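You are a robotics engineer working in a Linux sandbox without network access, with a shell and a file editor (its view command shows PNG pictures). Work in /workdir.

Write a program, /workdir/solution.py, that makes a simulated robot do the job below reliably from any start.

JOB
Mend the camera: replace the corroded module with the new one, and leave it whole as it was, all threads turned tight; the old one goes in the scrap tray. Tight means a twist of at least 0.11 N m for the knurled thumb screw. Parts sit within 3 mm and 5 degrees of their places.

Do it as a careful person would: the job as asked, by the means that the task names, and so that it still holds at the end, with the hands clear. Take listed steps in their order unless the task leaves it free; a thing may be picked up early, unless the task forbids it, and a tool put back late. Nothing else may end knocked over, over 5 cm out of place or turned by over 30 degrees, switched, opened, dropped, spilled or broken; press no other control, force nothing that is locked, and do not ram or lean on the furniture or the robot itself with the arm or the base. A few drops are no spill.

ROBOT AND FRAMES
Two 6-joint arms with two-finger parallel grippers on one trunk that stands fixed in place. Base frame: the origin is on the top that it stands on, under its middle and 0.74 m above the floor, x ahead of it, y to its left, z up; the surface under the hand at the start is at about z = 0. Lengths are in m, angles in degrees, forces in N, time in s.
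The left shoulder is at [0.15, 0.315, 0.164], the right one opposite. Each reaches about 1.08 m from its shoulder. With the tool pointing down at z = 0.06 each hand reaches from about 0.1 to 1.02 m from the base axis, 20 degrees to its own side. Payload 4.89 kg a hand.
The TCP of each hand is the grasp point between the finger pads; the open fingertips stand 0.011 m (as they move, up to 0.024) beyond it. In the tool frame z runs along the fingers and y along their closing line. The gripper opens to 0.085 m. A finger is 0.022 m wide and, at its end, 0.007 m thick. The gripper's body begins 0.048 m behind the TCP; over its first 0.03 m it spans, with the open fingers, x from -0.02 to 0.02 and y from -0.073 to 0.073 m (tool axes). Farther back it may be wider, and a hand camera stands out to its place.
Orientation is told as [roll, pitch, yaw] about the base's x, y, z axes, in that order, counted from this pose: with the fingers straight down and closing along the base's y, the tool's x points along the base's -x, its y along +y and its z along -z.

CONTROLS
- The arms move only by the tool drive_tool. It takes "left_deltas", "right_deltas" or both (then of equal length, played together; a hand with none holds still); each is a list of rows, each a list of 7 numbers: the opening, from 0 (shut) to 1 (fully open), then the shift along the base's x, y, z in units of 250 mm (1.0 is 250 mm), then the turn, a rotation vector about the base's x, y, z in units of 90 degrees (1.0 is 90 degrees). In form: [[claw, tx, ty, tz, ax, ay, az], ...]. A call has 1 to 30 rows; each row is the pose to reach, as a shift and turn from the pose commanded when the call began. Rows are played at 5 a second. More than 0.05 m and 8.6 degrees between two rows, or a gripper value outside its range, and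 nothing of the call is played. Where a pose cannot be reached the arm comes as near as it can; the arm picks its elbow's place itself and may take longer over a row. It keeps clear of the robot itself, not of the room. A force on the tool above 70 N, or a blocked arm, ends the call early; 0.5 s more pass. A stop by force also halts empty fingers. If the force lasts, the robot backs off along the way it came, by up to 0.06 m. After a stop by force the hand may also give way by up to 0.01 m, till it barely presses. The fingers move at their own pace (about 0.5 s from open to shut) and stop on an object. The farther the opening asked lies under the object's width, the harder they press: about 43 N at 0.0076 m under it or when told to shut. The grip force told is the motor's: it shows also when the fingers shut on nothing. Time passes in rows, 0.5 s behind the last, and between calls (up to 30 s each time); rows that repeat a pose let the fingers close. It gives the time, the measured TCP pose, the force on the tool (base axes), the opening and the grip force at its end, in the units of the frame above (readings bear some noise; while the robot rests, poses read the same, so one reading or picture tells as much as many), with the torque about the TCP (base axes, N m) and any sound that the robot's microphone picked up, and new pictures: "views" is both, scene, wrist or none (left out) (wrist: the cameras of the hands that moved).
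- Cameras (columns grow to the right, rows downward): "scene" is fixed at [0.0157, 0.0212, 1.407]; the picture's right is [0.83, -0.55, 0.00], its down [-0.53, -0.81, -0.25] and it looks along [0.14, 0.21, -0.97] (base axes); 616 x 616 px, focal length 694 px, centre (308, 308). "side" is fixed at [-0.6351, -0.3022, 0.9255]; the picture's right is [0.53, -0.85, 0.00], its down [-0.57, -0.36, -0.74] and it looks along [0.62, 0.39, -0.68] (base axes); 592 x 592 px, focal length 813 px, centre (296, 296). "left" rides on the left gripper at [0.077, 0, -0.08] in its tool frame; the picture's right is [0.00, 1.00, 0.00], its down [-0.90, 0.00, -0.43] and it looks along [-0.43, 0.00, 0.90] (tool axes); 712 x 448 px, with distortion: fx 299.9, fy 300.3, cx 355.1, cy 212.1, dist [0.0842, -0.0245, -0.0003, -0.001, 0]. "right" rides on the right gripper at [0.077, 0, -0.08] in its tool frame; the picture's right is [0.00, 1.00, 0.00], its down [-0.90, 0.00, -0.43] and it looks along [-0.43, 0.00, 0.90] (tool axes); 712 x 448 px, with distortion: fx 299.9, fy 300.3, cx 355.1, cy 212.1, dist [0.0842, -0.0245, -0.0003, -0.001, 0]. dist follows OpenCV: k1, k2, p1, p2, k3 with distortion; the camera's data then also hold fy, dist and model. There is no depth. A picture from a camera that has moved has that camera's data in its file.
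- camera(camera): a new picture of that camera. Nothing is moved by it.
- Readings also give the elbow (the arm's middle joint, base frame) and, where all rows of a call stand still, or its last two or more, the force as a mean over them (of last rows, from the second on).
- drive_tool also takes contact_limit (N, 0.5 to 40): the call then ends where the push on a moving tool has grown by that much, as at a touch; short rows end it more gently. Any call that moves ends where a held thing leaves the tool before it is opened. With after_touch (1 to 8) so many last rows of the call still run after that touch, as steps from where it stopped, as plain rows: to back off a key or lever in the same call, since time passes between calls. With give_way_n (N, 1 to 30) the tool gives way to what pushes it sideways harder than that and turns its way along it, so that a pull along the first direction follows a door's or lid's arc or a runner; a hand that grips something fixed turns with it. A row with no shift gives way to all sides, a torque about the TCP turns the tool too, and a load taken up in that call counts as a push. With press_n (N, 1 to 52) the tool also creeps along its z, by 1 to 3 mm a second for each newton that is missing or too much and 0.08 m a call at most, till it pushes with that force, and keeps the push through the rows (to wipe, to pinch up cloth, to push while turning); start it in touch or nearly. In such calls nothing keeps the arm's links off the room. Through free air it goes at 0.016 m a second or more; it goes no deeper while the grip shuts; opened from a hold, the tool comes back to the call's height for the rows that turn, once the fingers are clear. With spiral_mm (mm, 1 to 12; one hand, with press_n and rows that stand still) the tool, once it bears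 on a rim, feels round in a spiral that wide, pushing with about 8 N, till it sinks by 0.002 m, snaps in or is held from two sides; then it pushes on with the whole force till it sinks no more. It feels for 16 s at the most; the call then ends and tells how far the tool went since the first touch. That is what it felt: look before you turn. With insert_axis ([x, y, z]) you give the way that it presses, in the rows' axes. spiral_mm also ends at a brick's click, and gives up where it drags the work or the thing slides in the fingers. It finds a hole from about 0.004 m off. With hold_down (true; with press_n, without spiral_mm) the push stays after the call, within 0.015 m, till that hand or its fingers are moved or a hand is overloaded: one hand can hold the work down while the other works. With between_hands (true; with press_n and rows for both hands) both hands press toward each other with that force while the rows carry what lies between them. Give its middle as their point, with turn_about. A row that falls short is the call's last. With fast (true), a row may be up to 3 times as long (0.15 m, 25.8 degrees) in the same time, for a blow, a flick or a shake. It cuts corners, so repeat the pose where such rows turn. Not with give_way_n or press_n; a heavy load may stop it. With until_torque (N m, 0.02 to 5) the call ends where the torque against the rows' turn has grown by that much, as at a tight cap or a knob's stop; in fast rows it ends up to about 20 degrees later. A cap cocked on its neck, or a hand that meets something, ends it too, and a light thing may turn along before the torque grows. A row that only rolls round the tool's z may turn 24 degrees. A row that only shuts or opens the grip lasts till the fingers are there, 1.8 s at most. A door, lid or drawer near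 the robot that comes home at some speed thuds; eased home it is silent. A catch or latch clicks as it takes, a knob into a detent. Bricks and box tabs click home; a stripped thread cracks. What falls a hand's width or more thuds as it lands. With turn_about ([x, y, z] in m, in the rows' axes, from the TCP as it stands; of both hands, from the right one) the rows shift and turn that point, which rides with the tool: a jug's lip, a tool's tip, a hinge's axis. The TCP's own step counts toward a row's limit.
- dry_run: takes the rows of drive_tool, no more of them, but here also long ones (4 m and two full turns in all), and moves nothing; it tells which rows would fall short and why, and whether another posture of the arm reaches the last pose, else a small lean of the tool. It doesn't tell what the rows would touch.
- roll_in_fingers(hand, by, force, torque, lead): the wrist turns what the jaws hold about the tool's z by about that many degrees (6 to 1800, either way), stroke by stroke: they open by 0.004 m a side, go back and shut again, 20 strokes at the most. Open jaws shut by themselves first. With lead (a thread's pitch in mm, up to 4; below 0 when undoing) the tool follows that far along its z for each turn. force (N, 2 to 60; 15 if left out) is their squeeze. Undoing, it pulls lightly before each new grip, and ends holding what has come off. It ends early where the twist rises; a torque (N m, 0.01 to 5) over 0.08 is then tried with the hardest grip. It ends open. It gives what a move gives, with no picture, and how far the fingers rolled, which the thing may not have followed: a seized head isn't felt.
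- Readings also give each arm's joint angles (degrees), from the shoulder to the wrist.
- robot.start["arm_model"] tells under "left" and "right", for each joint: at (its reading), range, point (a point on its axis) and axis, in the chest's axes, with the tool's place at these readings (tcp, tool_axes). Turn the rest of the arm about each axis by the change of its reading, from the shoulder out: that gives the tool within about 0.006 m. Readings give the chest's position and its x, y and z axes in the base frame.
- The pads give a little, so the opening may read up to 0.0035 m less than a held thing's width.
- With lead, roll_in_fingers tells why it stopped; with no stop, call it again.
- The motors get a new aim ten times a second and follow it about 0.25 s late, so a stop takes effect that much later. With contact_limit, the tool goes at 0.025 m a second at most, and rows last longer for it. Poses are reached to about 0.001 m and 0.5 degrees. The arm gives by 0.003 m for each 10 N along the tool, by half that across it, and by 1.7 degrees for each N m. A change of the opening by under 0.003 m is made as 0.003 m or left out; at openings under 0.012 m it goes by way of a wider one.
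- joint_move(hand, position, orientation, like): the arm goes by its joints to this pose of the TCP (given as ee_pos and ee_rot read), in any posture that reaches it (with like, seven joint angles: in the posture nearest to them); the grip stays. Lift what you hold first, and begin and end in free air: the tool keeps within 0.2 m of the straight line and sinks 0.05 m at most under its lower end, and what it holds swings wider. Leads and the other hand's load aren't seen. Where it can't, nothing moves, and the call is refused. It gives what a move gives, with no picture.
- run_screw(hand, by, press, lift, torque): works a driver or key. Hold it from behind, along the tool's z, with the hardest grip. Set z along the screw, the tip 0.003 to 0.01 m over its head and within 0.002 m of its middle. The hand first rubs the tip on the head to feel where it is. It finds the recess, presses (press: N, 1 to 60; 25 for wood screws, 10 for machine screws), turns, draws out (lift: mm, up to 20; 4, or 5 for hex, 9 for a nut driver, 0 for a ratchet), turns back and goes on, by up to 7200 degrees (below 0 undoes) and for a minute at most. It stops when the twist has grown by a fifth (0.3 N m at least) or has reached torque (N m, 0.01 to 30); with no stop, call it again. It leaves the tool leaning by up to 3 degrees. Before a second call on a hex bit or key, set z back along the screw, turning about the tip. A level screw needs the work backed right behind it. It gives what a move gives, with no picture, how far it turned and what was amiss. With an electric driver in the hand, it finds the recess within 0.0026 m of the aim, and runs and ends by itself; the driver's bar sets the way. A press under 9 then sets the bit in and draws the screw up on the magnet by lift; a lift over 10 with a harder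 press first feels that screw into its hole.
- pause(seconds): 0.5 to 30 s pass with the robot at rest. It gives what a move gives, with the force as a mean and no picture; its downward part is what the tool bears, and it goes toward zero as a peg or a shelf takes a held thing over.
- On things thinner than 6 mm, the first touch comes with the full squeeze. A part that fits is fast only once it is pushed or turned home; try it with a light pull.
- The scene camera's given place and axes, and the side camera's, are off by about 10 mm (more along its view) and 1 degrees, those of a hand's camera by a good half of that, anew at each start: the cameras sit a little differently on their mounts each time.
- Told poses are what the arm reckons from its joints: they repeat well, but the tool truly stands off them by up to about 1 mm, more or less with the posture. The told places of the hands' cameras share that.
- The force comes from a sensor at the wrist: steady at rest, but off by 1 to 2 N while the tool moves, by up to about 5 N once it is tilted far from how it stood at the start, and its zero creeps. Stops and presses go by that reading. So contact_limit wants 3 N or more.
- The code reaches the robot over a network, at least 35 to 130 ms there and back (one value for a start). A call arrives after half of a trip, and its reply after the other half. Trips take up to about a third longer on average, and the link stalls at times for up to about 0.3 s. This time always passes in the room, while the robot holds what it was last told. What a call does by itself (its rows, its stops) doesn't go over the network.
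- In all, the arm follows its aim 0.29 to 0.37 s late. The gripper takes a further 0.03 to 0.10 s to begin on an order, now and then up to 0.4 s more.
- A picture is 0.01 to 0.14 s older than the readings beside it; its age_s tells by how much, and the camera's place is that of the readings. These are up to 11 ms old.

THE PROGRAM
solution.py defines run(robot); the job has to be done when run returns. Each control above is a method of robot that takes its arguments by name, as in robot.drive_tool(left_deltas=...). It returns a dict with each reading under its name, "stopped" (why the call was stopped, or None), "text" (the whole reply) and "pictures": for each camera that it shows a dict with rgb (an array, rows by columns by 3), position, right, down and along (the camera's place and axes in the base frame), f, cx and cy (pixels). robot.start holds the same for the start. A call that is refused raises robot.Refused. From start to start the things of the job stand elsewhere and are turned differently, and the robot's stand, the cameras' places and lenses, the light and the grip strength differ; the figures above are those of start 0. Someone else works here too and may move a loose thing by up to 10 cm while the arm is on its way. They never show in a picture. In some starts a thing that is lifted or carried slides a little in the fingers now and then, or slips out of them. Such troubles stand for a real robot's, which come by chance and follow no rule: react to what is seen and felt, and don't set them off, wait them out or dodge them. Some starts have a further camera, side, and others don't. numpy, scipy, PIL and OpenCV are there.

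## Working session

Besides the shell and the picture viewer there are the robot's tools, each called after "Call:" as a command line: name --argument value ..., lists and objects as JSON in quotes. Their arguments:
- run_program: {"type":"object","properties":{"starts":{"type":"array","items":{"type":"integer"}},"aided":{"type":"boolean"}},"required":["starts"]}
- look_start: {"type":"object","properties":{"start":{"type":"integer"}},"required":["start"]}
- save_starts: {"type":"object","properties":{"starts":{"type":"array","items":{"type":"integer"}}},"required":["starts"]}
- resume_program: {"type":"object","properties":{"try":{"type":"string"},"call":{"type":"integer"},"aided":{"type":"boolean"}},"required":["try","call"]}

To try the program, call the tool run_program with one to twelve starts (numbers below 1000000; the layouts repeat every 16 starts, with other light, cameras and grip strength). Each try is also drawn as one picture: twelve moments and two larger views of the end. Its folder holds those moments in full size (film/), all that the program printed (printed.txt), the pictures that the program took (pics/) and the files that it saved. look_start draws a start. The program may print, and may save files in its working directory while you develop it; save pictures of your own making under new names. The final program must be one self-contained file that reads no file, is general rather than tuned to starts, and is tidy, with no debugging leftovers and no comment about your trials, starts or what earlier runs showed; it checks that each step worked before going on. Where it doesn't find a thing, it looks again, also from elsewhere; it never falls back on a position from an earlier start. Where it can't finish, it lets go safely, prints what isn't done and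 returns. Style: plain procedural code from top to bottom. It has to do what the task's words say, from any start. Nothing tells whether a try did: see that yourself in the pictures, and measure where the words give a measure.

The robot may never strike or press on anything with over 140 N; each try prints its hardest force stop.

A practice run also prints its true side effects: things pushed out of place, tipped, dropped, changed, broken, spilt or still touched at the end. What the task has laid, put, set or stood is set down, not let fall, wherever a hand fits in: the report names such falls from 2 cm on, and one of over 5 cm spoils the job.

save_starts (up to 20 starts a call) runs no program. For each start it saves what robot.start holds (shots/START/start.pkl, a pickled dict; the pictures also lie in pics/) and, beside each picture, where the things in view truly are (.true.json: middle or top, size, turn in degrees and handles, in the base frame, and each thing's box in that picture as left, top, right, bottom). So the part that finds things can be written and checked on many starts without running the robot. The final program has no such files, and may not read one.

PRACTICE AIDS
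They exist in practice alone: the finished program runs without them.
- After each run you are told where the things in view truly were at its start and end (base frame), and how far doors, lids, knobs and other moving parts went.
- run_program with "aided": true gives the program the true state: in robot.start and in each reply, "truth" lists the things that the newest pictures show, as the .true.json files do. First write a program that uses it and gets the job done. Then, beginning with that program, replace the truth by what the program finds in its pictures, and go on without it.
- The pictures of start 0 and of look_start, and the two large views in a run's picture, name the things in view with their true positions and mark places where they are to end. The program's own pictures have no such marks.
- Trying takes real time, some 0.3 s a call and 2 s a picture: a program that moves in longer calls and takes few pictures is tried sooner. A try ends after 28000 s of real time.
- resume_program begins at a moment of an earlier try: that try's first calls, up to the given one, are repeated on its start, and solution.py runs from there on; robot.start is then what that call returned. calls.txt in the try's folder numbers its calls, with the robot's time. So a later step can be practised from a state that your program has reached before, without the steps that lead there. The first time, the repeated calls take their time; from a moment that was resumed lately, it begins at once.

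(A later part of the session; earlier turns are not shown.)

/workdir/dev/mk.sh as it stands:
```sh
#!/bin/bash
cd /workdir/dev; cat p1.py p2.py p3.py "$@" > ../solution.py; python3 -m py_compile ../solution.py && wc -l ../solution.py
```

```bash
cd /workdir; cat dev/p1.py
```

```text
"""Mend the dome camera: open it, scrap the corroded module, plug in the new one, close it up.

Poses are 4 x 4 matrices in the base frame, lengths are in m (in mm where things are described),
angles in degrees. Every thing is described by a few solids, which serve both to find it in
pictures and to keep the arms off it.
"""
from itertools import islice
from types import SimpleNamespace

import cv2
import numpy as np
from numpy.linalg import inv, norm
from scipy.optimize import least_squares
from scipy.spatial.transform import Rotation

S = SimpleNamespace()
UP = np.array([0.0, 0.0, 1.0])


class Trouble(Exception):
    """A step did not work."""


# ---------------------------------------------------------------- poses

def pose(xyz=(0, 0, 0), yaw=0, pitch=0, roll=0):
    T = np.eye(4)
    T[:3, :3] = Rotation.from_euler('xyz', (roll, pitch, yaw), degrees=True).as_matrix()
    T[:3, 3] = xyz
    return T


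def apply(T, points):
    return np.asarray(points) @ T[:3, :3].T + T[:3, 3]


def nudged(T, shift=(0, 0, 0), turn=(0, 0, 0)):
    """T, shifted and turned (a rotation vector) about its own origin, in the base's axes."""
    T = T.copy()
    T[:3, :3] = Rotation.from_rotvec(turn, degrees=True).as_matrix() @ T[:3, :3]
    T[:3, 3] += shift
    return T


def difference(A, B):
    """The shift and the turn that lead from A to B."""
    return B[:3, 3] - A[:3, 3], Rotation.from_matrix(B[:3, :3] @ A[:3, :3].T).as_rotvec(degrees=True)


def close(A, B, distance, angle):
    shift, turn = difference(A, B)
    return norm(shift) < distance and norm(turn) < angle


def yaw_of(T):
    return np.degrees(np.arctan2(T[1, 0], T[0, 0]))


def wrapped(angle, period=360):
    return (angle + period / 2) % period - period / 2


def backed(tool, distance):
    tool = tool.copy()
    tool[:3, 3] -= distance * tool[:3, 2]
    return tool


FINGERS_DOWN = pose(pitch=180)


# ---------------------------------------------------------------- the things

def solid(colour, length, width, low, high, x=0, y=0, corner=0, edge=None, frame=np.eye(4)):
    """An upright box with rounded corners. edge: its 'rim' or its 'outline' shows crisply."""
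    half, corner = np.array([length, width, high - low]) / 2000, corner / 1000
    place = frame @ pose(np.array([x, y, (low + high) / 2]) / 1000)
    arc = np.radians(np.linspace(0, 90, 11 if corner else 1))
    quarter = half[:2] - corner + corner * np.c_[np.cos(arc), np.sin(arc)]
    rim = np.unique(np.vstack([quarter * (i, j) for i in (1, -1) for j in (1, -1)]).round(7), axis=0)
    points = apply(place, np.vstack([np.c_[rim, np.full(len(rim), z)] for z in (half[2], -half[2])]))
    edge = {None: None, 'rim': points[:len(rim)], 'outline': points}[edge]
    return SimpleNamespace(colour=colour, half=half, corner=corner, place=place, points=points, edge=edge)


def disc(colour, diameter, low, high, **more):
    return solid(colour, diameter, diameter, low, high, corner=diameter / 2, **more)


def tapered(colour, *profile):
    """A round solid with these (diameter, height) from the bottom up."""
    whole = disc(colour, profile[0][0], profile[0][1], profile[-1][1])
    whole.points = whole.edge = np.vstack([disc(colour, size, z, z, edge='rim').edge for size, z in profile])
    return whole


def placed(solids, T):
    return [SimpleNamespace(**{**vars(s), 'place': T @ s.place, 'points': apply(T, s.points),
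                               'edge': None if s.edge is None else apply(T, s.edge)}) for s in solids]


def module(colour):
    return [solid('any', 17.5, 7.5, -21, -15), solid('green', 30, 30, -15, -13, edge='outline'),
            solid(colour, 30, 30, -13, 2.5, edge='outline'), disc('dark', 13, 2.5, 21, edge='outline')]


SCREWS = (-0.062, 0.062)
MODELS = {
    'table': [solid('table', 1460, 880, -40, 0, y=135)],
    'wall': [solid(None, 4000, 200, -700, 2000, y=690), solid(None, 4000, 260, 750, 2000, y=460)],  # with its shelf
    'board': [solid('wood', 200, 130, 0, 12, edge='rim'),
              solid('white', 156, 90, 12, 34, corner=40, edge='rim'), disc(None, 54, 33, 34.5),
              disc(None, 7, 34, 41, x=-40, y=27), disc(None, 7, 34, 41, x=40, y=-27),
              solid('any', 17, 14, 12, 30, y=51), solid(None, 16, 42, 0, 24, x=3, y=80, corner=7),
              solid(None, 64, 12, 0, 7, frame=pose((0.036, 0.106, 0), 18))],
    'fittings': [solid('wood', 100, 34, 0, 18, x=-210, y=-33), solid('any', 146, 24, 0, 5, x=-210, y=-33),
                 solid('dark', 50, 40, 0, 12, x=190, y=-33), solid('any', 96, 24, 0, 5, x=190, y=-33)],
    'cover': [solid('white', 156, 90, 0, 8, corner=40, edge='rim'), disc(None, 58, 8, 35), disc(None, 55, 35, 46),
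              disc(None, 42, 46, 55), disc(None, 17, 8, 28, x=-62), disc(None, 17, 8, 28, x=62),
              disc(None, 6.6, 8, 8.1, x=-40, y=27, edge='rim'), disc(None, 6.6, 8, 8.1, x=40, y=-27, edge='rim')],
    'shroud': [tapered('dark', (50, 0), (50, 22), (45.5, 36)), disc('hollow', 40.5, 36, 36.1, edge='rim'),
               disc('hollow', 45, -0.1, 0, edge='rim')],
    'ring': [disc('green', 38, 0, 9.6, edge='outline'), disc(None, 33, 9.6, 9.7), disc(None, 14.8, 9.7, 9.8, edge='rim'),
             disc(None, 14.8, -0.1, 0, edge='rim')],
    'old module': module('rust'),
    'new module': module('metal'),
    'tray': [solid('red', 130, 100, 0, 4, corner=6)]
            + [solid('red', 3, 100, 0, 25, x=x) for x in (-63.5, 63.5)]
            + [solid('red', 130, 3, 0, 25, y=y) for y in (-48.5, 48.5)],
    'leaflet': [solid('any', 420, 2, 0, 297, frame=pose((0, -0.0965, 0), roll=-26.8)),
                solid('any', 420, 2, 0, 272, frame=pose((0, 0.0965, 0), roll=12.6))],
    'unseen': [solid(None, 1200, 460, 0, 265, y=360)],
    'stand': [disc(None, 100, 0, 45), solid(None, 190, 56, 45, 102, x=-35),
              disc(None, 38, 0, 900, frame=pose((-0.006, 0, 0.1), pitch=-12.4)),
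              disc(None, 152, 0, 100, x=60, y=420), disc(None, 152, 0, 100, x=60, y=-420)],
}
MODULES, ROUND = ('old module', 'new module'), ('shroud', 'ring')
BERTH = {'table': 0.0005, 'wall': 0.03, 'leaflet': 0.008, 'unseen': 0.01, 'stand': 0.008}
SEATS = {'cover': 0.034, 'shroud': 0.028, 'ring': 0.048, 'old module': 0.045, 'new module': 0.045}


def corners_of(name, T):
    return apply(T, np.vstack([s.points for s in MODELS[name]]))


def seat(name):
    return S.things['board'] @ pose((0, 0, SEATS[name]))


def seated(name):
    return name in SEATS and name in S.things and close(S.things[name], seat(name), 0.003, 181)


# ---------------------------------------------------------------- the arms

SIDES = {'left': 1, 'right': -1}
UPPER_ARM, FOREARM, OFFSET, WRIST = 0.425, 0.392, 0.134, (0.127, 0.1, 0.242)
JOINT_RANGE = np.array([(-166, 166), (-91, 108), (8, 161), (-62, 269), (-166, 166), (-172, 172)])
OWN_BERTHS = (0.028, 0.022, 0.033)
OPEN = 0.085


def other(hand):
    return 'right' if hand == 'left' else 'left'


def measured(hand):
    roll, pitch, yaw = S.reply[hand + '_ee_rot']
    return pose(S.reply[hand + '_ee_pos'], yaw, pitch, roll) @ FINGERS_DOWN


def forward(hand, joints):
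    """The tool's pose, and the links as (start, end, radius), from the foot out."""
    q1, q2, q4, q5, q6, q7 = np.radians(joints)
    s = SIDES[hand]
    out, aside = np.array([np.cos(q1), -s * np.sin(q1), 0]), np.array([-np.sin(q1), -s * np.cos(q1), 0])
    base = S.base[hand]
    elbow = base + UPPER_ARM * (np.sin(q2) * out + np.cos(q2) * UP)
    first = elbow + FOREARM * (np.sin(q2 + q4) * out + np.cos(q2 + q4) * UP) + (OFFSET - WRIST[0]) * aside
    second = first + WRIST[0] * aside
    axis = np.cos(q2 + q4 - q5) * out - np.sin(q2 + q4 - q5) * UP
    third = second + WRIST[1] * axis
    z = np.cos(q6) * aside + s * np.sin(q6) * np.cross(axis, aside)
    x = -np.cos(q7) * axis - s * np.sin(q7) * np.cross(axis, z)
    T = np.eye(4)
    T[:3] = np.c_[x, np.cross(z, x), z, third + WRIST[2] * z]
    return T, [(base - 0.1 * UP, base, 0.062), (base, base + 0.15 * aside, 0.062),
               (base + 0.138 * aside, elbow + 0.138 * aside, 0.054), (elbow + 0.15 * aside, elbow, 0.062),
               (elbow, first, 0.042), (first - 0.015 * aside, second, 0.045),
               (second - 0.015 * axis, third, 0.045), (third - 0.015 * z, third + 0.11 * z, 0.041)]


def inverse(hand, T):
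    """The joint angles for this pose of the tool, in the arm's present posture, or None."""
    mirror = np.array([1, SIDES[hand], 1])
    x, z = T[:3, 0] * mirror, T[:3, 2] * mirror
    wrist = (T[:3, 3] - S.base[hand]) * mirror - WRIST[2] * z
    if norm(wrist[:2]) < OFFSET + 0.02:
        return None
    heading = np.arctan2(wrist[1], wrist[0]) + np.arcsin(OFFSET / norm(wrist[:2]))
    out, aside = np.array([np.cos(heading), np.sin(heading), 0]), np.array([np.sin(heading), -np.cos(heading), 0])
    square = np.cross(aside, z)
    if norm(square) < 0.25:
        return None
    axis = np.sign(S.reply[hand + '_joint angles'][5]) * square / norm(square)
    u, v = (wrist - WRIST[1] * axis) @ out, wrist[2] - WRIST[1] * axis[2]
    bend = (u * u + v * v - UPPER_ARM ** 2 - FOREARM ** 2) / (2 * UPPER_ARM * FOREARM)
    if abs(bend) > 1:
        return None
    q4 = np.arccos(bend)
    q2 = np.arctan2(u, v) - np.arctan2(FOREARM * np.sin(q4), UPPER_ARM + FOREARM * bend)
    joints = np.degrees([-heading, q2, q4, q2 + q4 + np.arctan2(axis[2], axis @ out),
                         np.arctan2(square @ axis, aside @ z), np.arctan2(-x @ np.cross(axis, z), -x @ axis)])
    joints[0], joints[3] = wrapped(joints[0]), wrapped(joints[3] - 105) + 105
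    return joints if ((joints > JOINT_RANGE[:, 0]) & (joints < JOINT_RANGE[:, 1])).all() else None


def joints_now(hand):
    joints = inverse(hand, measured(hand))
    return np.delete(S.reply[hand + '_joint angles'], 2) if joints is None else joints


def fingertips(width):
    """How far the fingertips stand beyond the TCP at this opening."""
    return np.sqrt(0.057 ** 2 - (width / 2 - 0.0055) ** 2) - 0.0324


def hand_balls(width):
    """The gripper with its camera as balls (x, y, z, radius) in the tool's frame."""
    tip, half = fingertips(width), width / 2
    finger = [(x, half + 0.0035 + 0.0005 * k, tip - 0.0035 - 0.006 * k, 0.0035 + 0.0005 * k)
              for x in (-0.0075, 0, 0.0075) for k in range(6)]
    finger += [(x, half + 0.013 + (0.045 - 0.7 * half) * k, tip - 0.046 - (0.024 + tip) * k, 0.013)
               for x in (-0.008, 0.008) for k in (0, 0.33, 0.66, 1)]
    body = [(0, y, z, 0.022) for y in (-0.025, 0, 0.025) for z in (-0.068, -0.088)]
    body += [(0, 0, -0.115, 0.039), (-0.038, 0, -0.088, 0.022), (-0.038, 0, -0.106, 0.022),
             (0.083, 0, -0.094, 0.02), (0.055, 0, -0.108, 0.01)]
    return np.vstack([finger, np.array(finger) * (1, -1, 1, 1), body])


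def balls_along(start, end, radius):
    count = int(norm(np.subtract(end, start)) / max(0.6 * radius, 0.012)) + 2
    return np.c_[np.linspace(start, end, count), np.full(count, radius)]


def arm_balls(hand, joints, width, load=()):
    """Balls for each link and, last, for the gripper with its load."""
    T, links = forward(hand, joints)
    gripper = np.vstack([hand_balls(width), *load])
    return [balls_along(*link) for link in links] + [np.c_[apply(T, gripper[:, :3]), gripper[:, 3]]]


def carried(name, in_tool):
    points = np.vstack([apply(in_tool, s.points[::1 + len(s.points) // 20]) for s in MODELS[name]])
    return [np.c_[points, np.full(len(points), 0.001)]]


# ---------------------------------------------------------------- keeping clear

def surroundings(hand, skip=()):
    """What this hand has to keep off. An arm that is still at work counts as parked."""
    names = [name for name in S.things if name not in skip]
    solids = [s for name in names for s in MODELS[name]]
    idle = other(hand)
    joints = joints_now(idle) if hand == S.hand else S.parked[idle]
    return SimpleNamespace(
        frames=np.array([inv(S.things[name] @ s.place)[:3] for name in names for s in MODELS[name]]),
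        cores=np.array([s.half - (s.corner, s.corner, 0) for s in solids])[:, :, None],
        corners=np.array([s.corner for s in solids])[:, None],
        starts=np.cumsum([0] + [len(MODELS[name]) for name in names[:-1]]),
        berths=np.array([BERTH.get(name, 0) for name in names]),
        arm=np.vstack(arm_balls(idle, joints, OPEN)))


def distances(room, balls):
    """The distance of each ball from each thing, less the berth that the thing is given."""
    over = np.abs(room.frames[:, :, :3] @ balls[:, :3].T + room.frames[:, :, 3:]) - room.cores
    flat = np.hypot(*np.maximum(over[:, :2], 0).swapaxes(0, 1)) + np.minimum(over[:, :2].max(1), 0) - room.corners
    gap = np.hypot(np.maximum(flat, 0), np.maximum(over[:, 2], 0)) + np.minimum(np.maximum(flat, over[:, 2]), 0)
    return np.minimum.reduceat(gap - balls[:, 3], room.starts) - room.berths[:, None]


def apart(first, second):
    squares = (first[:, :3] ** 2).sum(1)[:, None] + (second[:, :3] ** 2).sum(1) - 2 * first[:, :3] @ second[:, :3].T
    return (np.sqrt(np.abs(squares)) - first[:, 3:] - second[:, 3]).min()


def gaps(room, hand, joints, width, load=()):
    """The room left to each thing, to the other arm and to the arm itself."""
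    links = arm_balls(hand, joints, width, load)
    moving, outer = np.vstack(links[2:]), np.vstack(links[5:])
    own = min(apart(outer, links[k]) - berth for k, berth in enumerate(OWN_BERTHS))
    return np.r_[distances(room, moving).min(1), apart(moving, room.arm) - 0.035 - S.caution, own - S.caution,
                 apart(links[8], links[4]) - 0.013]


def crowding(room, hand, T, width, load=()):
    """0 where the arm has plenty of room in this pose, more where it has little, inf where it has none.

    With no opening given, the pose is only aimed at, to push, and only the robot itself can be in its way.
    """
    joints = inverse(hand, T)
    if joints is None:
        return np.inf
    left = gaps(room, hand, joints, width, load) if width else gaps(room, hand, joints, OPEN / 2)[-3:]
    return np.exp(-left / 0.012).sum() if left.min() > 0 else np.inf


def choose(options, skip=(), hands=None, most=60):
    """The first hand that can do any of the options (cost, checks, result), and its best result.

    The checks are (pose, opening, load) for each pose that the hand has to take.
    """
    options = sorted(options, key=lambda option: option[0])
    for hand in hands or S.hands:
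        room, now, known, found = surroundings(hand, skip), joints_now(hand), {}, []
        for cost, checks, result in options:
            for T, width, load in checks:
                key = (T.tobytes(), width, len(load))
                if key not in known:
                    known[key] = crowding(room, hand, T, width, load)
                cost += known[key]
                if cost == np.inf:
                    break
            else:
                way = np.array([now] + [inverse(hand, check[0]) for check in checks])
                found.append((cost + np.abs(np.diff(way, axis=0)).max(1).sum() / 400, result))
                if len(found) == most:
                    break
        if found:
            return hand, min(found, key=lambda entry: entry[0])[1]
    return None, None


def between(hand, start, end):
    """Joint angles on the straight way from start to end, about 1 cm and 3 degrees apart."""
    reach = norm(forward(hand, start)[0][:3, 3] - forward(hand, end)[0][:3, 3])
    return np.linspace(start, end, int(max(reach / 0.01, np.abs(end - start).max() / 3)) + 2)


def detours(hand, start, end, clear):
    """Ways from start to end that may be clear: over the top, and then by trees of random stops from both ends."""
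    yield [start, end]
    for height in np.arange(0.02, 0.13, 0.02):
        above = [inverse(hand, nudged(forward(hand, joints)[0], height * UP)) for joints in (start, end)]
        if all(joints is not None for joints in above):
            yield [start, *above, end]
    trees = [[start]], [[end]]
    for attempt in range(4000):
        own, far = trees[attempt % 2], trees[1 - attempt % 2]
        branch = own[S.random.integers(len(own))]
        T, size = forward(hand, branch[-1])[0], S.random.uniform(0.1, 1)
        upright = np.degrees(np.cross(T[:3, 2], -UP)) * S.random.uniform() * (not S.held)
        stop = inverse(hand, nudged(T, size * S.random.normal((0, 0, 0.04), 0.1),
                                    size * (upright + S.random.normal(0, 50) * UP)))
        if stop is not None and clear(branch[-1], stop):
            own.append(branch + [stop])
            way = own[-1] + min(far, key=lambda branch: norm((branch[-1] - stop) * (1, 1, 1, 0.5, 0.5, 0.1)))[::-1]
            yield way[::-1] if attempt % 2 else way


def route(hand, start, end, width, load):
    """Stops in joint space, with a clear straight way from each to the next."""
    room, known = surroundings(hand), {}
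    need = np.minimum.reduce([gaps(room, hand, joints, width, load) for joints in (start, end)])
    need = np.minimum(need - 0.002, 0.008)

    def clear(first, second):
        key = frozenset((first.tobytes(), second.tobytes()))
        if key not in known:
            way = S.random.permutation(between(hand, first, second))
            known[key] = all((gaps(room, hand, joints, width, load) > need).all() for joints in way)
        return known[key]

    for way in detours(hand, start, end, clear):
        if all(map(clear, way, way[1:])):
            stops = [0]
            while stops[-1] < len(way) - 1:
                stops.append(next(k for k in range(len(way) - 1, 0, -1) if clear(way[stops[-1]], way[k])))
            return [way[k] for k in stops]
    raise Trouble('there is no clear way for the %s arm' % hand)
```

```bash
cd /workdir; cat dev/p2.py; cat dev/harness.py
```

```text
# ---------------------------------------------------------------- seeing

# Ranges of brightness, blueness and greenness (logarithms), counted from the table's colour.
RANGES = {'table': ((-1.3, 0.7), (-0.15, 0.3), (-0.15, 0.15)),
          'wood': ((-1.3, 1.2), (-1.4, -0.52), (-0.1, 0.4)),
          'white': ((-0.3, 3), (-0.58, -0.17), (-0.16, 0.16)),
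          'dark': ((-4, -0.2), (-0.6, -0.17), (-0.2, 0.2)),
          'metal': ((-4, 3), (-0.55, -0.11), (-0.2, 0.2)),
          'green': ((-4, 3), (-0.7, 0.3), (0.17, 4)),
          'red': ((-4, 3), (-4, -0.5), (-4, -0.3)),
          'rust': ((-4, 1), (-4, -0.5), (-0.3, 0.4)),
          'hollow': None, 'any': None, None: None}
COLOURS = list(RANGES)
UNKNOWN = COLOURS.index(None)
FLAT, UPRIGHT, FREE = (0, 1, 5), (0, 1, 2, 5), (0, 1, 2, 3, 4, 5)
MAP_SIDE, MAP_CELL = 241, 0.005


def view_of(picture, camera):
    """A picture without its distortion, with how well each pixel suits each colour."""
    K = np.array([[picture['f'], 0, picture['cx']], [0, picture.get('fy', picture['f']), picture['cy']], [0, 0, 1]])
    height, width = picture['rgb'].shape[:2]
    u, v = cv2.initUndistortRectifyMap(K, np.array(picture.get('dist', np.zeros(5)), float), None, K,
                                       (width, height), cv2.CV_32FC1)
    rgb = cv2.remap(picture['rgb'].astype(np.float32), u, v, cv2.INTER_LINEAR)
    red, green, blue = cv2.split(np.log(cv2.GaussianBlur(rgb, (0, 0), 0.7) + 8))
    traits = [(red + green + blue) / 3, blue - red, 2 * green - red - blue]
    table = (traits[1] > 0.17) & (traits[1] < 0.45) & (np.abs(traits[2]) < 0.12)
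    normal = [np.median(trait[table]) for trait in traits] if table.mean() > 0.03 else (4.6, 0.29, 0)
    traits = [trait - middle for trait, middle in zip(traits, normal)]
    traits[1] -= np.clip((-0.7 - traits[0]) / 0.6, 0, 1) * np.maximum(traits[1] + 0.3, 0)  # near black counts as grey
    suits = np.zeros((len(COLOURS), height, width), np.float16)
    for k, colour in enumerate(COLOURS[:-3]):
        inside = [np.minimum(trait - low, high - trait) for trait, (low, high) in zip(traits, RANGES[colour])]
        suits[k] = np.clip(0.5 + np.minimum.reduce(inside) / 0.08, 0, 1)
    suits[COLOURS.index('hollow')] = np.maximum(suits[COLOURS.index('dark')], suits[COLOURS.index('green')])
    suits[COLOURS.index('any')] = 1 - suits[0]
    told = np.eye(4)
    told[:3, :3] = Rotation.from_matrix(np.c_[picture['right'], picture['down'], picture['along']]).as_matrix()
    told[:3, 3] = picture['position']
    arms = [arm_balls(hand, joints_now(hand), S.reply[hand + '_gripper_width']) for hand in SIDES]
    return SimpleNamespace(camera=camera, told=told, K=K, rgb=rgb, suits=suits, arms=np.vstack(arms[0] + arms[1]),
                           blank=(u < 1) | (v < 1) | (u > width - 2) | (v > height - 2))


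def eye(view):
    return view.told @ S.mount.get(view.camera, np.eye(4))


def pixels(view, points):
    """The pixels of points that are given in the camera's frame."""
    return (points / points[:, 2:]) @ view.K[:2].T


def at_height(view, pixel, z):
    camera = eye(view)
    ray = camera[:3, :3] @ inv(view.K) @ (*pixel, 1)
    return camera[:3, 3] + ray * (z - camera[2, 3]) / min(ray[2], -1e-3)


def hull(view, points):
    return cv2.convexHull(pixels(view, points).astype(np.float32))[:, 0]


def top_face(box, T):
    """The corners of the face that points up. The other faces of a metal box mirror the table."""
    return box.points[np.argsort(apply(T, box.points)[:, 2])[4:]]


def paint(view, solids, T, margin=None):
    """Which solid shows at each pixel (-1: none), and the part of the picture that this covers."""
    to_camera = inv(eye(view)) @ T
    height, outlines = inv(to_camera)[2, 3], []
    for k in sorted(range(len(solids)), key=lambda k: -abs(solids[k].place[2, 3] - height)):
        points = apply(to_camera, solids[k].points)
        ahead = points[:, 2] > 0.02
        if not ahead.all():
            a, b = points[ahead][:, None], points[~ahead][None]
            cuts = a + (b - a) * (a[..., 2:] - 0.02) / (a[..., 2:] - b[..., 2:])
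            points = np.vstack([points[ahead], cuts.reshape(-1, 3)])
        if len(points) and solids[k].colour == 'metal' and ahead.all():
            outlines.append((len(solids), hull(view, points)))
            outlines.append((k, hull(view, apply(to_camera, top_face(solids[k], T)))))
        elif len(points):
            outlines.append((k, hull(view, points)))
    low, high = np.zeros(2, int), np.array(view.blank.shape[::-1])
    if margin is not None and outlines:
        corners = np.vstack([outline for _, outline in outlines])
        low = np.clip(corners.min(0) - margin, 0, high - 1).astype(int)
        high = np.clip(corners.max(0) + margin + 1, low + 1, high).astype(int)
    shown = np.full((high - low)[::-1], -1, np.int16)
    for k, outline in outlines:
        cv2.fillConvexPoly(shown, np.round((outline - low) * 16).astype(np.int32), k, shift=4)
    return shown, (slice(low[1], high[1]), slice(low[0], high[0]))


def colours_of(solids):
    return np.array([COLOURS.index(s.colour) for s in solids] + [UNKNOWN])


def backdrop(view, skip=()):
    """What the picture should show without the skipped things, and how well it does."""
    colour = np.full(view.blank.shape, UNKNOWN if 'table' in S.things else 0)
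    names = [name for name in S.things if name not in (*skip, 'wall', 'unseen')]
    for name in sorted(names, key=lambda name: corners_of(name, S.things[name])[:, 2].max() - 0.02 * (name in MODULES)):
        shown, _ = paint(view, MODELS[name], S.things[name])
        colour = np.where(shown < 0, colour, colours_of(MODELS[name])[shown])
    hidden = view.blank.astype(np.uint8)
    centres = apply(inv(eye(view)), view.arms[:, :3])
    for centre, radius in zip(centres, view.arms[:, 3] + 0.002):
        if centre[2] > 1.3 * radius + 0.01:
            middle = tuple(int(x) for x in pixels(view, centre[None])[0])
            cv2.circle(hidden, middle, int(view.K[0, 0] * radius * norm(centre) / centre[2] ** 2) + 1, 1, -1)
    if S.held and S.held.name not in skip:
        shown, _ = paint(view, MODELS[S.held.name], measured(S.hand) @ S.held.in_tool)
        hidden |= cv2.dilate((shown >= 0).astype(np.uint8), np.ones((9, 9)))
    colour[hidden > 0] = UNKNOWN
    known = colour != UNKNOWN
    usual = np.take_along_axis(view.suits, colour[None], 0)[0].astype(np.float32)
    return SimpleNamespace(view=view, colour=colour, hidden=hidden > 0, known=known, usual=usual,
                           strange=(1 - usual) * known)


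def gain(back, solids, T):
    """How many more pixels are explained with the thing at T than without it."""
    shown, box = paint(back.view, solids, T, 0)
    step = 1 + int(np.sqrt(shown.size) / 110)
    box = tuple(slice(side.start, side.stop, step) for side in box)
    colour = colours_of(solids)[shown[::step, ::step]]
    own = np.take_along_axis(back.view.suits[(slice(None), *box)], colour[None], 0)[0]
    return ((own - back.usual[box]) * (back.known[box] & (colour != UNKNOWN))).sum() * step ** 2


def likeness(back, solids, T):
    """Near 1 where the thing shows at T in its colours, with nothing unexplained around it."""
    shown, box = paint(back.view, solids, T, 12)
    colour, covered = colours_of(solids)[shown], (shown >= 0).astype(np.uint8)
    seen = (colour != UNKNOWN) & back.known[box]
    if seen.sum() < max(30, 0.3 * (colour != UNKNOWN).sum()):
        return 0
    own = np.take_along_axis(back.view.suits[(slice(None), *box)], colour[None], 0)[0]
    around = cv2.distanceTransform(1 - covered, cv2.DIST_L2, 3)
    around = (around > 1.5) & (around < np.clip(0.15 * np.sqrt(covered.sum()), 4, 12)) & back.known[box]
    corners = pixels(back.view, apply(inv(eye(back.view)) @ T, np.vstack([s.points for s in solids])))
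    in_sight = ((corners > 0) & (corners < back.known.shape[::-1])).all(1).mean() * seen.sum() / (colour != UNKNOWN).sum()
    spill = back.strange[box][around].sum() / (around.sum() + 1)
    return (own[seen].astype(float).mean() - spill) * min(0.4 + in_sight, 1)


def stirred(T, free, amounts):
    """T, changed in its free directions: shifts in m, turns in radians."""
    change = np.zeros(6)
    change[list(free)] = amounts
    return nudged(T, change[:3], np.degrees(change[3:]))


def climb(backs, solids, T, free, step, rounds=4):
    """The pose near T that explains the most, sought in steps that get smaller."""
    size = max(np.abs(s.points).max() for s in solids)
    best = sum(gain(back, solids, T) for back in backs)
    for _ in range(rounds):
        moves = np.diag([step if axis < 3 else min(step / size, 0.3) for axis in free])
        for _ in range(12):
            before = best
            for move in (*moves, *-moves):
                trial = stirred(T, free, move)
                value = sum(gain(back, solids, trial) for back in backs)
                if value > best:
                    best, T = value, trial
            if best == before:
                break
        step /= 2
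    return best, T


def edge_marks(back, solids, T, reach):
    """Points on the thing's edges, with the pixel, the normal and the strength of the edge seen near each."""
    view, to_camera = back.view, inv(eye(back.view)) @ T
    shown, _ = paint(view, solids, T)
    points, normals, owners = [], [], []
    for k, s in enumerate(solids):
        edge = top_face(s, T) if s.colour == 'metal' else s.edge
        if edge is not None and apply(to_camera, edge)[:, 2].min() > 0.02:
            flat = pixels(view, apply(to_camera, edge))
            order = cv2.convexHull(flat.astype(np.float32), returnPoints=False)[:, 0]
            for a, b in zip(order, np.roll(order, -1)):
                run = flat[b] - flat[a]
                for share in np.arange(S.random.uniform(0, 3), min(norm(run), 2000), 3) / norm(run):
                    points.append(edge[a] + share * (edge[b] - edge[a]))
                    normals.append(np.array([run[1], -run[0]]) / norm(run))
                    owners.append(k)
    points, normals = np.reshape(points, (-1, 3)), np.reshape(normals, (-1, 2))
    flat = pixels(view, apply(to_camera, points))
    size = np.array(shown.shape[::-1])
    inner, outer = (np.clip(np.round(flat + k * normals), 0, size - 1).astype(int).T[::-1] for k in (-1.5, reach))
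    keep = (shown[tuple(inner)] == owners) & ~back.hidden[tuple(inner)] & ~back.hidden[tuple(outer)]
    keep &= ((flat > reach + 2) & (flat < size - reach - 3)).all(1)
    points, normals, flat = points[keep], normals[keep], flat[keep]
    if not keep.any():
        return points, flat, normals, np.zeros(0)
    offsets = np.arange(-reach - 1, reach + 1.1, 0.5)
    line = flat[:, None] + offsets[:, None] * normals[:, None]
    profile = sum(cv2.remap(view.rgb, (line + k * normals[:, None, ::-1] * (1, -1)).astype(np.float32), None,
                            cv2.INTER_CUBIC) for k in (-1, 0, 1)) / 3
    slope = norm(profile[:, 2:] - profile[:, :-2], axis=2)
    peak = 1 + (slope * np.exp(-0.5 * (offsets[1:-1] / reach) ** 2))[:, 1:-1].argmax(1)
    left, top, right = (slope[np.arange(len(peak)), peak + k] for k in (-1, 0, 1))
    offset = offsets[1 + peak] + np.clip(0.25 * (right - left) / np.maximum(2 * top - left - right, 1e-3), -0.5, 0.5)
    return points, flat + offset[:, None] * normals, normals, np.clip(top / 10 - 0.3, 0, 1)


def refine(backs, solids, T, free, guesses=None, reaches=(4, 2.5, 2)):
    """Fit the thing's edges; gives its pose and the share of them that fit.

    With guesses, one rough pose for each picture, the camera's seat on its mount is fitted too.
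    """
    camera, share = backs[0].view.camera, 0
    for turn, reach in enumerate(reaches):
        starts = guesses if guesses and turn == 0 else [T] * len(backs)
        marks = [edge_marks(back, solids, start, reach) for back, start in zip(backs, starts)]
        strengths = np.concatenate([mark[3] for mark in marks])
        if strengths.sum() < 12:
            return T, 0
        mount = S.mount.get(camera, np.eye(4))

        def misses(x):
            thing = stirred(T, free, x[:len(free)])
            fixed = stirred(mount, FREE, x[len(free):]) if guesses else mount
            return np.concatenate([
                ((pixels(back.view, apply(inv(back.view.told @ fixed) @ thing, points)) - flat) * normals).sum(1)
                for back, (points, flat, normals, _) in zip(backs, marks)])

        x = np.zeros(len(free) + (6 if guesses else 0))
        for scale in (30, 2, 0.6) if guesses else (1.5, 0.6):
            x = least_squares(lambda x: np.r_[misses(x) * strengths, 20 * x], x, loss='cauchy', f_scale=scale,
                              x_scale=0.001, max_nfev=25).x
        share = (strengths * (np.abs(misses(x)) < 1.2)).sum() / len(strengths)
        T = stirred(T, free, x[:len(free)])
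        if guesses:
            S.mount[camera] = stirred(mount, FREE, x[len(free):])
    return T, share


def detect(back, solids, rests, turns, most=4):
    """Where a thing may rest on the table, as (likeness, pose), the likeliest first."""
    view = back.view
    own = view.suits[[k for k in colours_of(solids) if k != UNKNOWN]].max(0)
    mask = cv2.morphologyEx((own * back.strange > 0.5).astype(np.uint8), cv2.MORPH_CLOSE, np.ones((3, 3)))
    _, _, stats, middles = cv2.connectedComponentsWithStats(cv2.morphologyEx(mask, cv2.MORPH_OPEN, np.ones((3, 3))))
    seeds = []
    for area, middle in zip(stats[1:, cv2.CC_STAT_AREA], middles[1:]):
        starts = []
        for rest in rests:
            points = apply(rest, np.vstack([s.points for s in solids]))
            centre = (points.min(0) + points.max(0)) / 2
            place = at_height(view, middle, centre[2])
            starts += [pose(place * (1, 1, 0), turn) @ nudged(rest, -centre * (1, 1, 0)) for turn in turns]
        whole = (paint(view, solids, starts[0], 0)[0] >= 0).sum()
        if norm(place[:2]) < 1.2 and whole > 60 and 0.12 < area / whole < 4:
            values = [gain(back, solids, T) for T in starts]
            seeds.append((max(values) / whole, [starts[k] for k in np.argsort(values)[::-1][:5]]))
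    step, found = 0.2 * max(np.abs(s.points).max() for s in solids), []
    for _, starts in sorted(seeds, key=lambda seed: -seed[0])[:most]:
        _, T = max((climb([back], solids, T, FLAT, step, 2) for T in starts), key=lambda result: result[0])
        _, T = climb([back], solids, T, FLAT, step / 2, 5)
        found.append((likeness(back, solids, T), T))
    return sorted(found, key=lambda entry: -entry[0])


def gathered(backs, solids, point, most=3):
    """The places near this point where the pictures agree on something unexplained in the thing's colours."""
    steps = np.arange(-0.12, 0.121, 0.006)
    grid = np.stack(np.meshgrid(point[0] + steps, point[1] + steps, np.arange(0.005, 0.09, 0.008)), -1).reshape(-1, 3)
    size, votes = np.median(np.ptp(np.vstack([s.points for s in solids]), axis=0)), np.zeros(len(grid))
    for back in backs:
        own = back.view.suits[[k for k in colours_of(solids) if k != UNKNOWN]].max(0) * (1 - back.usual) * back.known
        camera = inv(eye(back.view))
        own = cv2.GaussianBlur(own.astype(np.float32), (0, 0), 0.35 * size * back.view.K[0, 0] / apply(camera, point)[2])
        spots = np.clip(np.round(pixels(back.view, apply(camera, grid))), 0, np.array(own.shape[::-1]) - 1).astype(int)
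        votes += np.sqrt(own[spots[:, 1], spots[:, 0]])
    places = []
    while len(places) < most and votes.max() > 0.25 * len(backs):
        places.append(grid[votes.argmax()])
        votes[norm(grid - places[-1], axis=1) < 0.8 * size] = 0
    return places


def fit_freely(backs, solids, starts):
    """The pose that explains the pictures best, from the best of these starts, and how surely (0 to 1)."""
    starts = sorted(starts, key=lambda T: -sum(gain(back, solids, T) for back in backs))[:6]
    found = []
    for _, T in sorted((climb(backs, solids, T, FREE, 0.006, 2) for T in starts), key=lambda result: -result[0])[:3]:
        _, T = climb(backs, solids, T, FREE, 0.002, 2)
        found.append(judged(backs, solids, T))
    return max(found, key=lambda entry: entry[0])


def judged(backs, solids, T):
    T, share = refine(backs, solids, T, FREE, reaches=(6, 3, 2))
    like = np.median([likeness(back, solids, T) for back in backs])
    return (like + share) / 2 if any(s.edge is not None for s in solids) else like, T


def map_points():
    """The cells of the map of the table, which is centred under the robot."""
    steps = (np.arange(MAP_SIDE) - MAP_SIDE // 2) * MAP_CELL
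    x, y = np.meshgrid(steps, steps, indexing='ij')
    return np.c_[x.ravel(), y.ravel(), np.zeros(x.size)] + S.map_centre


def update_map(back):
    """Note which cells of the table this picture shows bare (1) or covered by something unknown (-1)."""
    points = apply(inv(eye(back.view)), map_points())
    flat = np.round(pixels(back.view, points)).astype(int)
    cells = np.flatnonzero((points[:, 2] > 0.05) & ((flat >= 0) & (flat < back.known.shape[::-1])).all(1))
    spots = flat[cells, 1], flat[cells, 0]
    table = cv2.erode((back.colour == 0).astype(np.uint8), np.ones((9, 9)))[spots] > 0
    S.map[cells[table]] = np.where(cv2.blur(back.usual, (3, 3))[spots][table] > 0.4, 1, -1)


# ======== practice harness (never part of the final file)
import pickle as _pk, time as _tm, traceback as _tb
_DROPS = {}
_H = SimpleNamespace(held=None, when=None, drops=0, step_drops=0, n=0, truth={}, calls=0, log=open('log.txt', 'w'))
import builtins as _b
def print(*a, **k):
    _b.print(*a, file=_H.log, flush=True)
    if a and isinstance(a[0], str) and a[0].startswith(('Mishap', 'Stopped', 'Thumb', 'The camera', 'Looking')): _b.print(*a)
def _fmt(T):
    return '%s z(%s) y%.1f' % (np.round(T[:3, 3] * 1000, 1), np.round(T[:3, 2], 3), yaw_of(T))
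class _Proxy:
    def __init__(s, r): s.r = r; s.start = r.start; s.Refused = r.Refused
    def camera(s, camera):
        r = s.r.camera(camera=camera); _H.n += 1; _H.calls += 1
        _H.truth = {}
        for t in r.get('truth') or []: _H.truth.setdefault(t['name'], t)
        st = {k: v for k, v in vars(S).items() if k not in ('robot', 'first_views', 'reply', 'held')}
        st['held'] = dict(vars(S.held)) if S.held else None
        st['reply'] = {k: v for k, v in S.reply.items() if k not in ('pictures', 'truth')}
        who = [f.name for f in _tb.extract_stack() if f.name not in ('wrap', '<lambda>')][-6:-2]
        _pk.dump(dict(pic=r['pictures'][camera], cam=camera, S=st, truth=r.get('truth'), who=who), open('v%03d.pkl' % _H.n, 'wb'))
        print('  c%d pic v%03d' % (_H.calls, _H.n), camera, who[-2:])
        return r
    def drive_tool(s, **k):
        h = S.hand; names = [f.name for f in _tb.extract_stack()]
        if S.held is not None and S.held is not _H.held:
            _H.held = S.held; _H.when = _H.rng.choice(['lift', 'go', 'lower'], p=[.35, .4, .25]) if _H.rng.random() < _DROPS.get(S.held.name, 0) and _H.drops < _DROPS.get('most', 4) and _H.step_drops < 1 else None
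        stage = 'lift' if names[-5:-3] == ['pick', 'straight'] else 'go' if 'carry_to' in names else 'lower' if 'lower' in names else None
        if S.held is not None and _H.when and stage == _H.when:
            rows = k[h + '_deltas']; at = int(_H.rng.integers(max(len(rows) - 1, 1))); grip = rows[0][0]; _H.when = None; _H.drops += 1; _H.step_drops += 1
            k[h + '_deltas'] = [list(x) if i < at else [min((S.held.width + 0.007) / OPEN, 1)] + list(x[1:]) for i, x in enumerate(rows[:at + 2])]
            s.r.drive_tool(**k); _H.calls += 1
            r = s.r.drive_tool(**{h + '_deltas': [[grip, 0, 0, 0, 0, 0, 0]] * 2}); r = dict(r); r['stopped'] = 'emulated'
            _b.print('  DROP', S.held.name, stage); print('  DROP', S.held.name, stage, at, len(rows), 'board xyz', np.round((inv(S.things['board']) @ pose(r[h + '_ee_pos']))[:3, 3] * 1000))
        else: r = s.r.drive_tool(**k)
        _H.calls += 1
        std = ('t:', 'left_', 'right_', 'chest', 'left joints', 'right joints', 'stops so far')
        ex = [l.split('; the commanded')[0][:230] for l in r['text'].split('\n') if not l.startswith(std)]
        who = [f.name for f in _tb.extract_stack() if f.name not in ('play', 'follow', 'drive_tool', 'wrap')][-3:]
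        print('   c%d %.0f %s' % (_H.calls, r['t'], h[0]), '>'.join(who), len(k[h + '_deltas']), r[h + '_ee_pos'], r[h + '_ee_rot'], 'F', r[h + '_force'], 'Tz', r[h + '_torque'][2], 'w', r[h + '_gripper_width'], ' | '.join(ex))
        return r
_NAMES = {'cover': ('dome cover', 0.0275), 'shroud': ('lens shroud', 0.018), 'ring': ('infrared lamp ring', 0.005), 'old module': ('corroded module', 0), 'new module': ('new module', 0), 'tray': ('scrap', 0.004), 'leaflet': ('leaflet', 0.133)}
def _err(name, T):
    t = _H.truth.get(_NAMES[name][0])
    if not t: return 'no truth'
    return 'err %s truth %s yaw %s tilt %s' % (np.round((apply(T, (0, 0, _NAMES[name][1])) - t.get('centre', t.get('top'))) * 1000, 1), t.get('centre'), t['yaw'], t.get('tilt'))
def _watch(name, after):
    f = globals()[name]
    def wrap(*a, **k):
        t = _tm.process_time(); r = f(*a, **k); after(r, a, _tm.process_time() - t); return r
    globals()[name] = wrap
_watch('fitted', lambda r, a, t: print('  FIT', a[0], 'like %.2f' % r[0], _fmt(r[1]), 'moved', np.round(difference(a[2], r[1])[0] * 1000, 1), np.round(difference(a[2], r[1])[1], 1), _err(a[0], r[1])))
_watch('refine', lambda r, a, t: len(a) > 4 and a[4] and print('  CAL', len(a[0]), 'share %.2f' % r[1], _fmt(r[0]), [np.round(x * k, 2) for x, k in zip(difference(np.eye(4), S.mount.get(S.hand, np.eye(4))), (1000, 1))], _err('cover', r[0] @ pose((0, 0, .034))), '%.1fs' % t))
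_watch('survey_table', lambda r, a, t: print('  TABLE', '%.1fs' % t, *['\n     %s %s %s' % (n, _fmt(S.things[n]), _err(n, S.things[n])) for n in ('leaflet', 'tray', 'new module') if n in S.things]))
_watch('plan', lambda r, a, t: print('  PLAN', a, r[0], 'lean', r[1].lean, 'w', r[1].width, r[3], 'board xy', np.round((inv(S.things['board']) @ r[2])[:3, 3] * 1000), '%.1fs' % t))
_watch('locate', lambda r, a, t: print('  LOCATE none') if r[1] is None else print('  LOCATE', a[0], 'sure %.2f' % r[0], _fmt(r[1]), 'tilt %.0f' % np.degrees(np.arccos(np.clip(r[1][2, 2], -1, 1))), 'board', np.round((inv(S.things['board']) @ r[1])[:3, 3] * 1000), _err(a[0], r[1]), '%.1fs' % t))
_check_hold = check_hold
def check_hold(view, finely):
    before = held_pose(); _check_hold(view, finely); d = difference(before, held_pose())
    print('  HOLD', S.held.name, finely, np.round(d[0] * 1000, 1), np.round(d[1], 1), 'was', _err(S.held.name, before).split(' truth')[0], 'now', _err(S.held.name, held_pose()), 'own yaw %.1f' % yaw_of(held_pose()))
_watch('ease_in', lambda r, a, t: print('  EASED %.1f' % (r * 1000)))
_watch('plug_in', lambda r, a, t: print('  PLUGGED %.1f' % (r * 1000)))
_watch('press_cover', lambda r, a, t: print('  PRESSED %.1f' % (1000 * apply(measured(S.hand), (0, 0, fingertips(opening())))[2] - 42)))
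_watch('route', lambda r, a, t: t > 1 and print('  ROUTE', len(r), '%.1fs' % t))
_watch('feel_screw', lambda r, a, t: print('  FELT', _fmt(S.things['board'])))
_watch('swing_round', lambda r, a, t: print('  SWING', r[0], len(r[1])))
_run, _attempt, _job, _begin = run, attempt, job, begin
_H.step = 0
def attempt(action, *a):
    r = _attempt(action, *a); _H.step += 1; _H.step_drops = 0
    st = {k: v for k, v in vars(S).items() if k not in ('robot', 'first_views', 'reply')}
    _pk.dump((st, _H.step, _H.calls, _H.n), open('s%02d.pkl' % _H.step, 'wb')); print('  STEP', _H.step, 'call', _H.calls)
    return r
def job():
    return _job()[_H.step:]
def begin(robot):
    if '_RESUME' not in globals(): return _begin(robot)
    import base64, zlib
    st, _H.step, _H.calls, _H.n = min((_pk.loads(zlib.decompress(base64.b64decode(x))) for x in _RESUME), key=lambda e: sum(norm(e[0]['aim'][h][:3, 3] - robot.start[h + '_ee_pos']) for h in SIDES))
    robot.start.setdefault('pictures', {})
    vars(S).update(_DEFAULTS); vars(S).update(st); S.robot, S.reply = robot, robot.start
_DEFAULTS = {'bad_grips': []}
def run(robot):
    _H.rng = np.random.default_rng(int(robot.start['pictures']['scene']['rgb'].sum()) if robot.start.get('pictures') else 1)
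    _run(_Proxy(robot))
```

```bash
cd /workdir; cat dev/x3.py; cat dev/res.py; ls runs | tail -20; ls runs/027* | head -30; cat runs/027*/printed.txt | cut -c1-220 | head -60
```

```text
def _tell(tag):
    r = S.robot.r.camera(camera=S.hand); B = S.things['board']
    _b.print('%-6s h%5.1f' % (tag, 1000 * apply(measured(S.hand), (0, 0, fingertips(opening())))[2] - 42), np.round(apply(inv(B), measured(S.hand)[:3, 3])[:2] * 1000, 1), np.round(force(), 1), 'w%.1f' % (opening() * 1000), *[(np.round(apply(inv(B), t['centre']) * 1000).astype(int).tolist(), t.get('tilt')) for t in r['truth'] if 'screw' in t['name'] or 'cover' in t['name']], 'stop' * bool(S.reply['stopped']))
_play = play
def play(steps, **o):
    r = _play(steps, **o)
    names = [f.name for f in _tb.extract_stack()]
    if 'put_in_seat' in names: _tell([n for n in names if n in ('lower', 'ease_in', 'let_go', 'press_cover', 'draw_back', 'put_in_seat')][-1][:6])
    return r
_put = put_in_seat
def put_in_seat(goal):
    try: _put(goal)
    except Trouble as t: _b.print(t); _play([(S.width[S.hand], STILL, STILL)] * 10); _tell('wait'); draw_back(); _tell('back')
    raise SystemExit
def run(robot):
    _H.rng = np.random.default_rng(1)
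    try: _run(_Proxy(robot))
    except SystemExit: pass
"""res.py RUN:STEP ... [extra.py]: build solution.py that goes on after that step; prints the calls to resume at"""
import sys, zlib, base64, pickle, os
L = []
for a in [a for a in sys.argv[1:] if ':' in a]:
    run, step = a.split(':'); raw = open('/workdir/runs/%s/s%02d.pkl' % (run, int(step)), 'rb').read()
    L.append(base64.b64encode(zlib.compress(raw)).decode()); print(run, 'resume at call', pickle.loads(raw)[2])
open('/workdir/dev/_resume.py', 'w').write('_RESUME = %r\n' % L)
os.system('/workdir/dev/mk.sh harness.py _resume.py ' + ' '.join(a for a in sys.argv[1:] if ':' not in a))
021_start43
021_start45
021_start47
022_start37
023_start41
024_start36
025_start48
025_start50
025_start51
025_start52
025_start53
025_start54
025_start55
025_start56
025_start57
025_start60
025_start62
025_start63
026_start63
027_start55
calls.txt
film
film.png
log.txt
pics
printed.txt
solution.py
v059.pkl
v060.pkl
v061.pkl
v062.pkl
lower  h 18.0 [-0.2  0.4] [-0.3  0.7 -1.1] w58.0 ([0, -1, 77], 0) ([-62, 0, 58], 0) ([61, 0, 58], 0) 
lower  h  5.7 [-0.3  0. ] [-0.7 -0.2 -1.4] w58.0 ([-2, -1, 65], 2) ([-63, -1, 47], 0) ([61, -4, 49], 2) stop
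ease_i h  5.9 [-0.3  0. ] [-0.6  0.2 -0.8] w58.0 ([-2, -1, 65], 2) ([-63, -1, 47], 0) ([61, -4, 49], 2) 
ease_i h  5.3 [-0.4  0.1] [-0.4 -0.1  0.8] w58.0 ([-2, -1, 64], 2) ([-63, -1, 47], 0) ([61, -4, 49], 2) stop
let_go h  7.3 [-0.4  0.1] [-0.4  0.5  1.1] w66.2 ([0, -2, 62], 0) ([-63, -1, 47], 0) ([62, 0, 47], 0) 
press_ h  0.4 [-0.2  0.5] [-0.6  0.5  1.9] w66.2 ([-1, -1, 61], 0) ([-63, -1, 47], 0) ([62, 0, 47], 0) stop
draw_b h 60.0 [-0.4  0.3] [-0.2  0.4 -0.5] w66.2 ([-1, -1, 62], 0) ([-63, -1, 47], 0) ([62, 0, 47], 0) 
```

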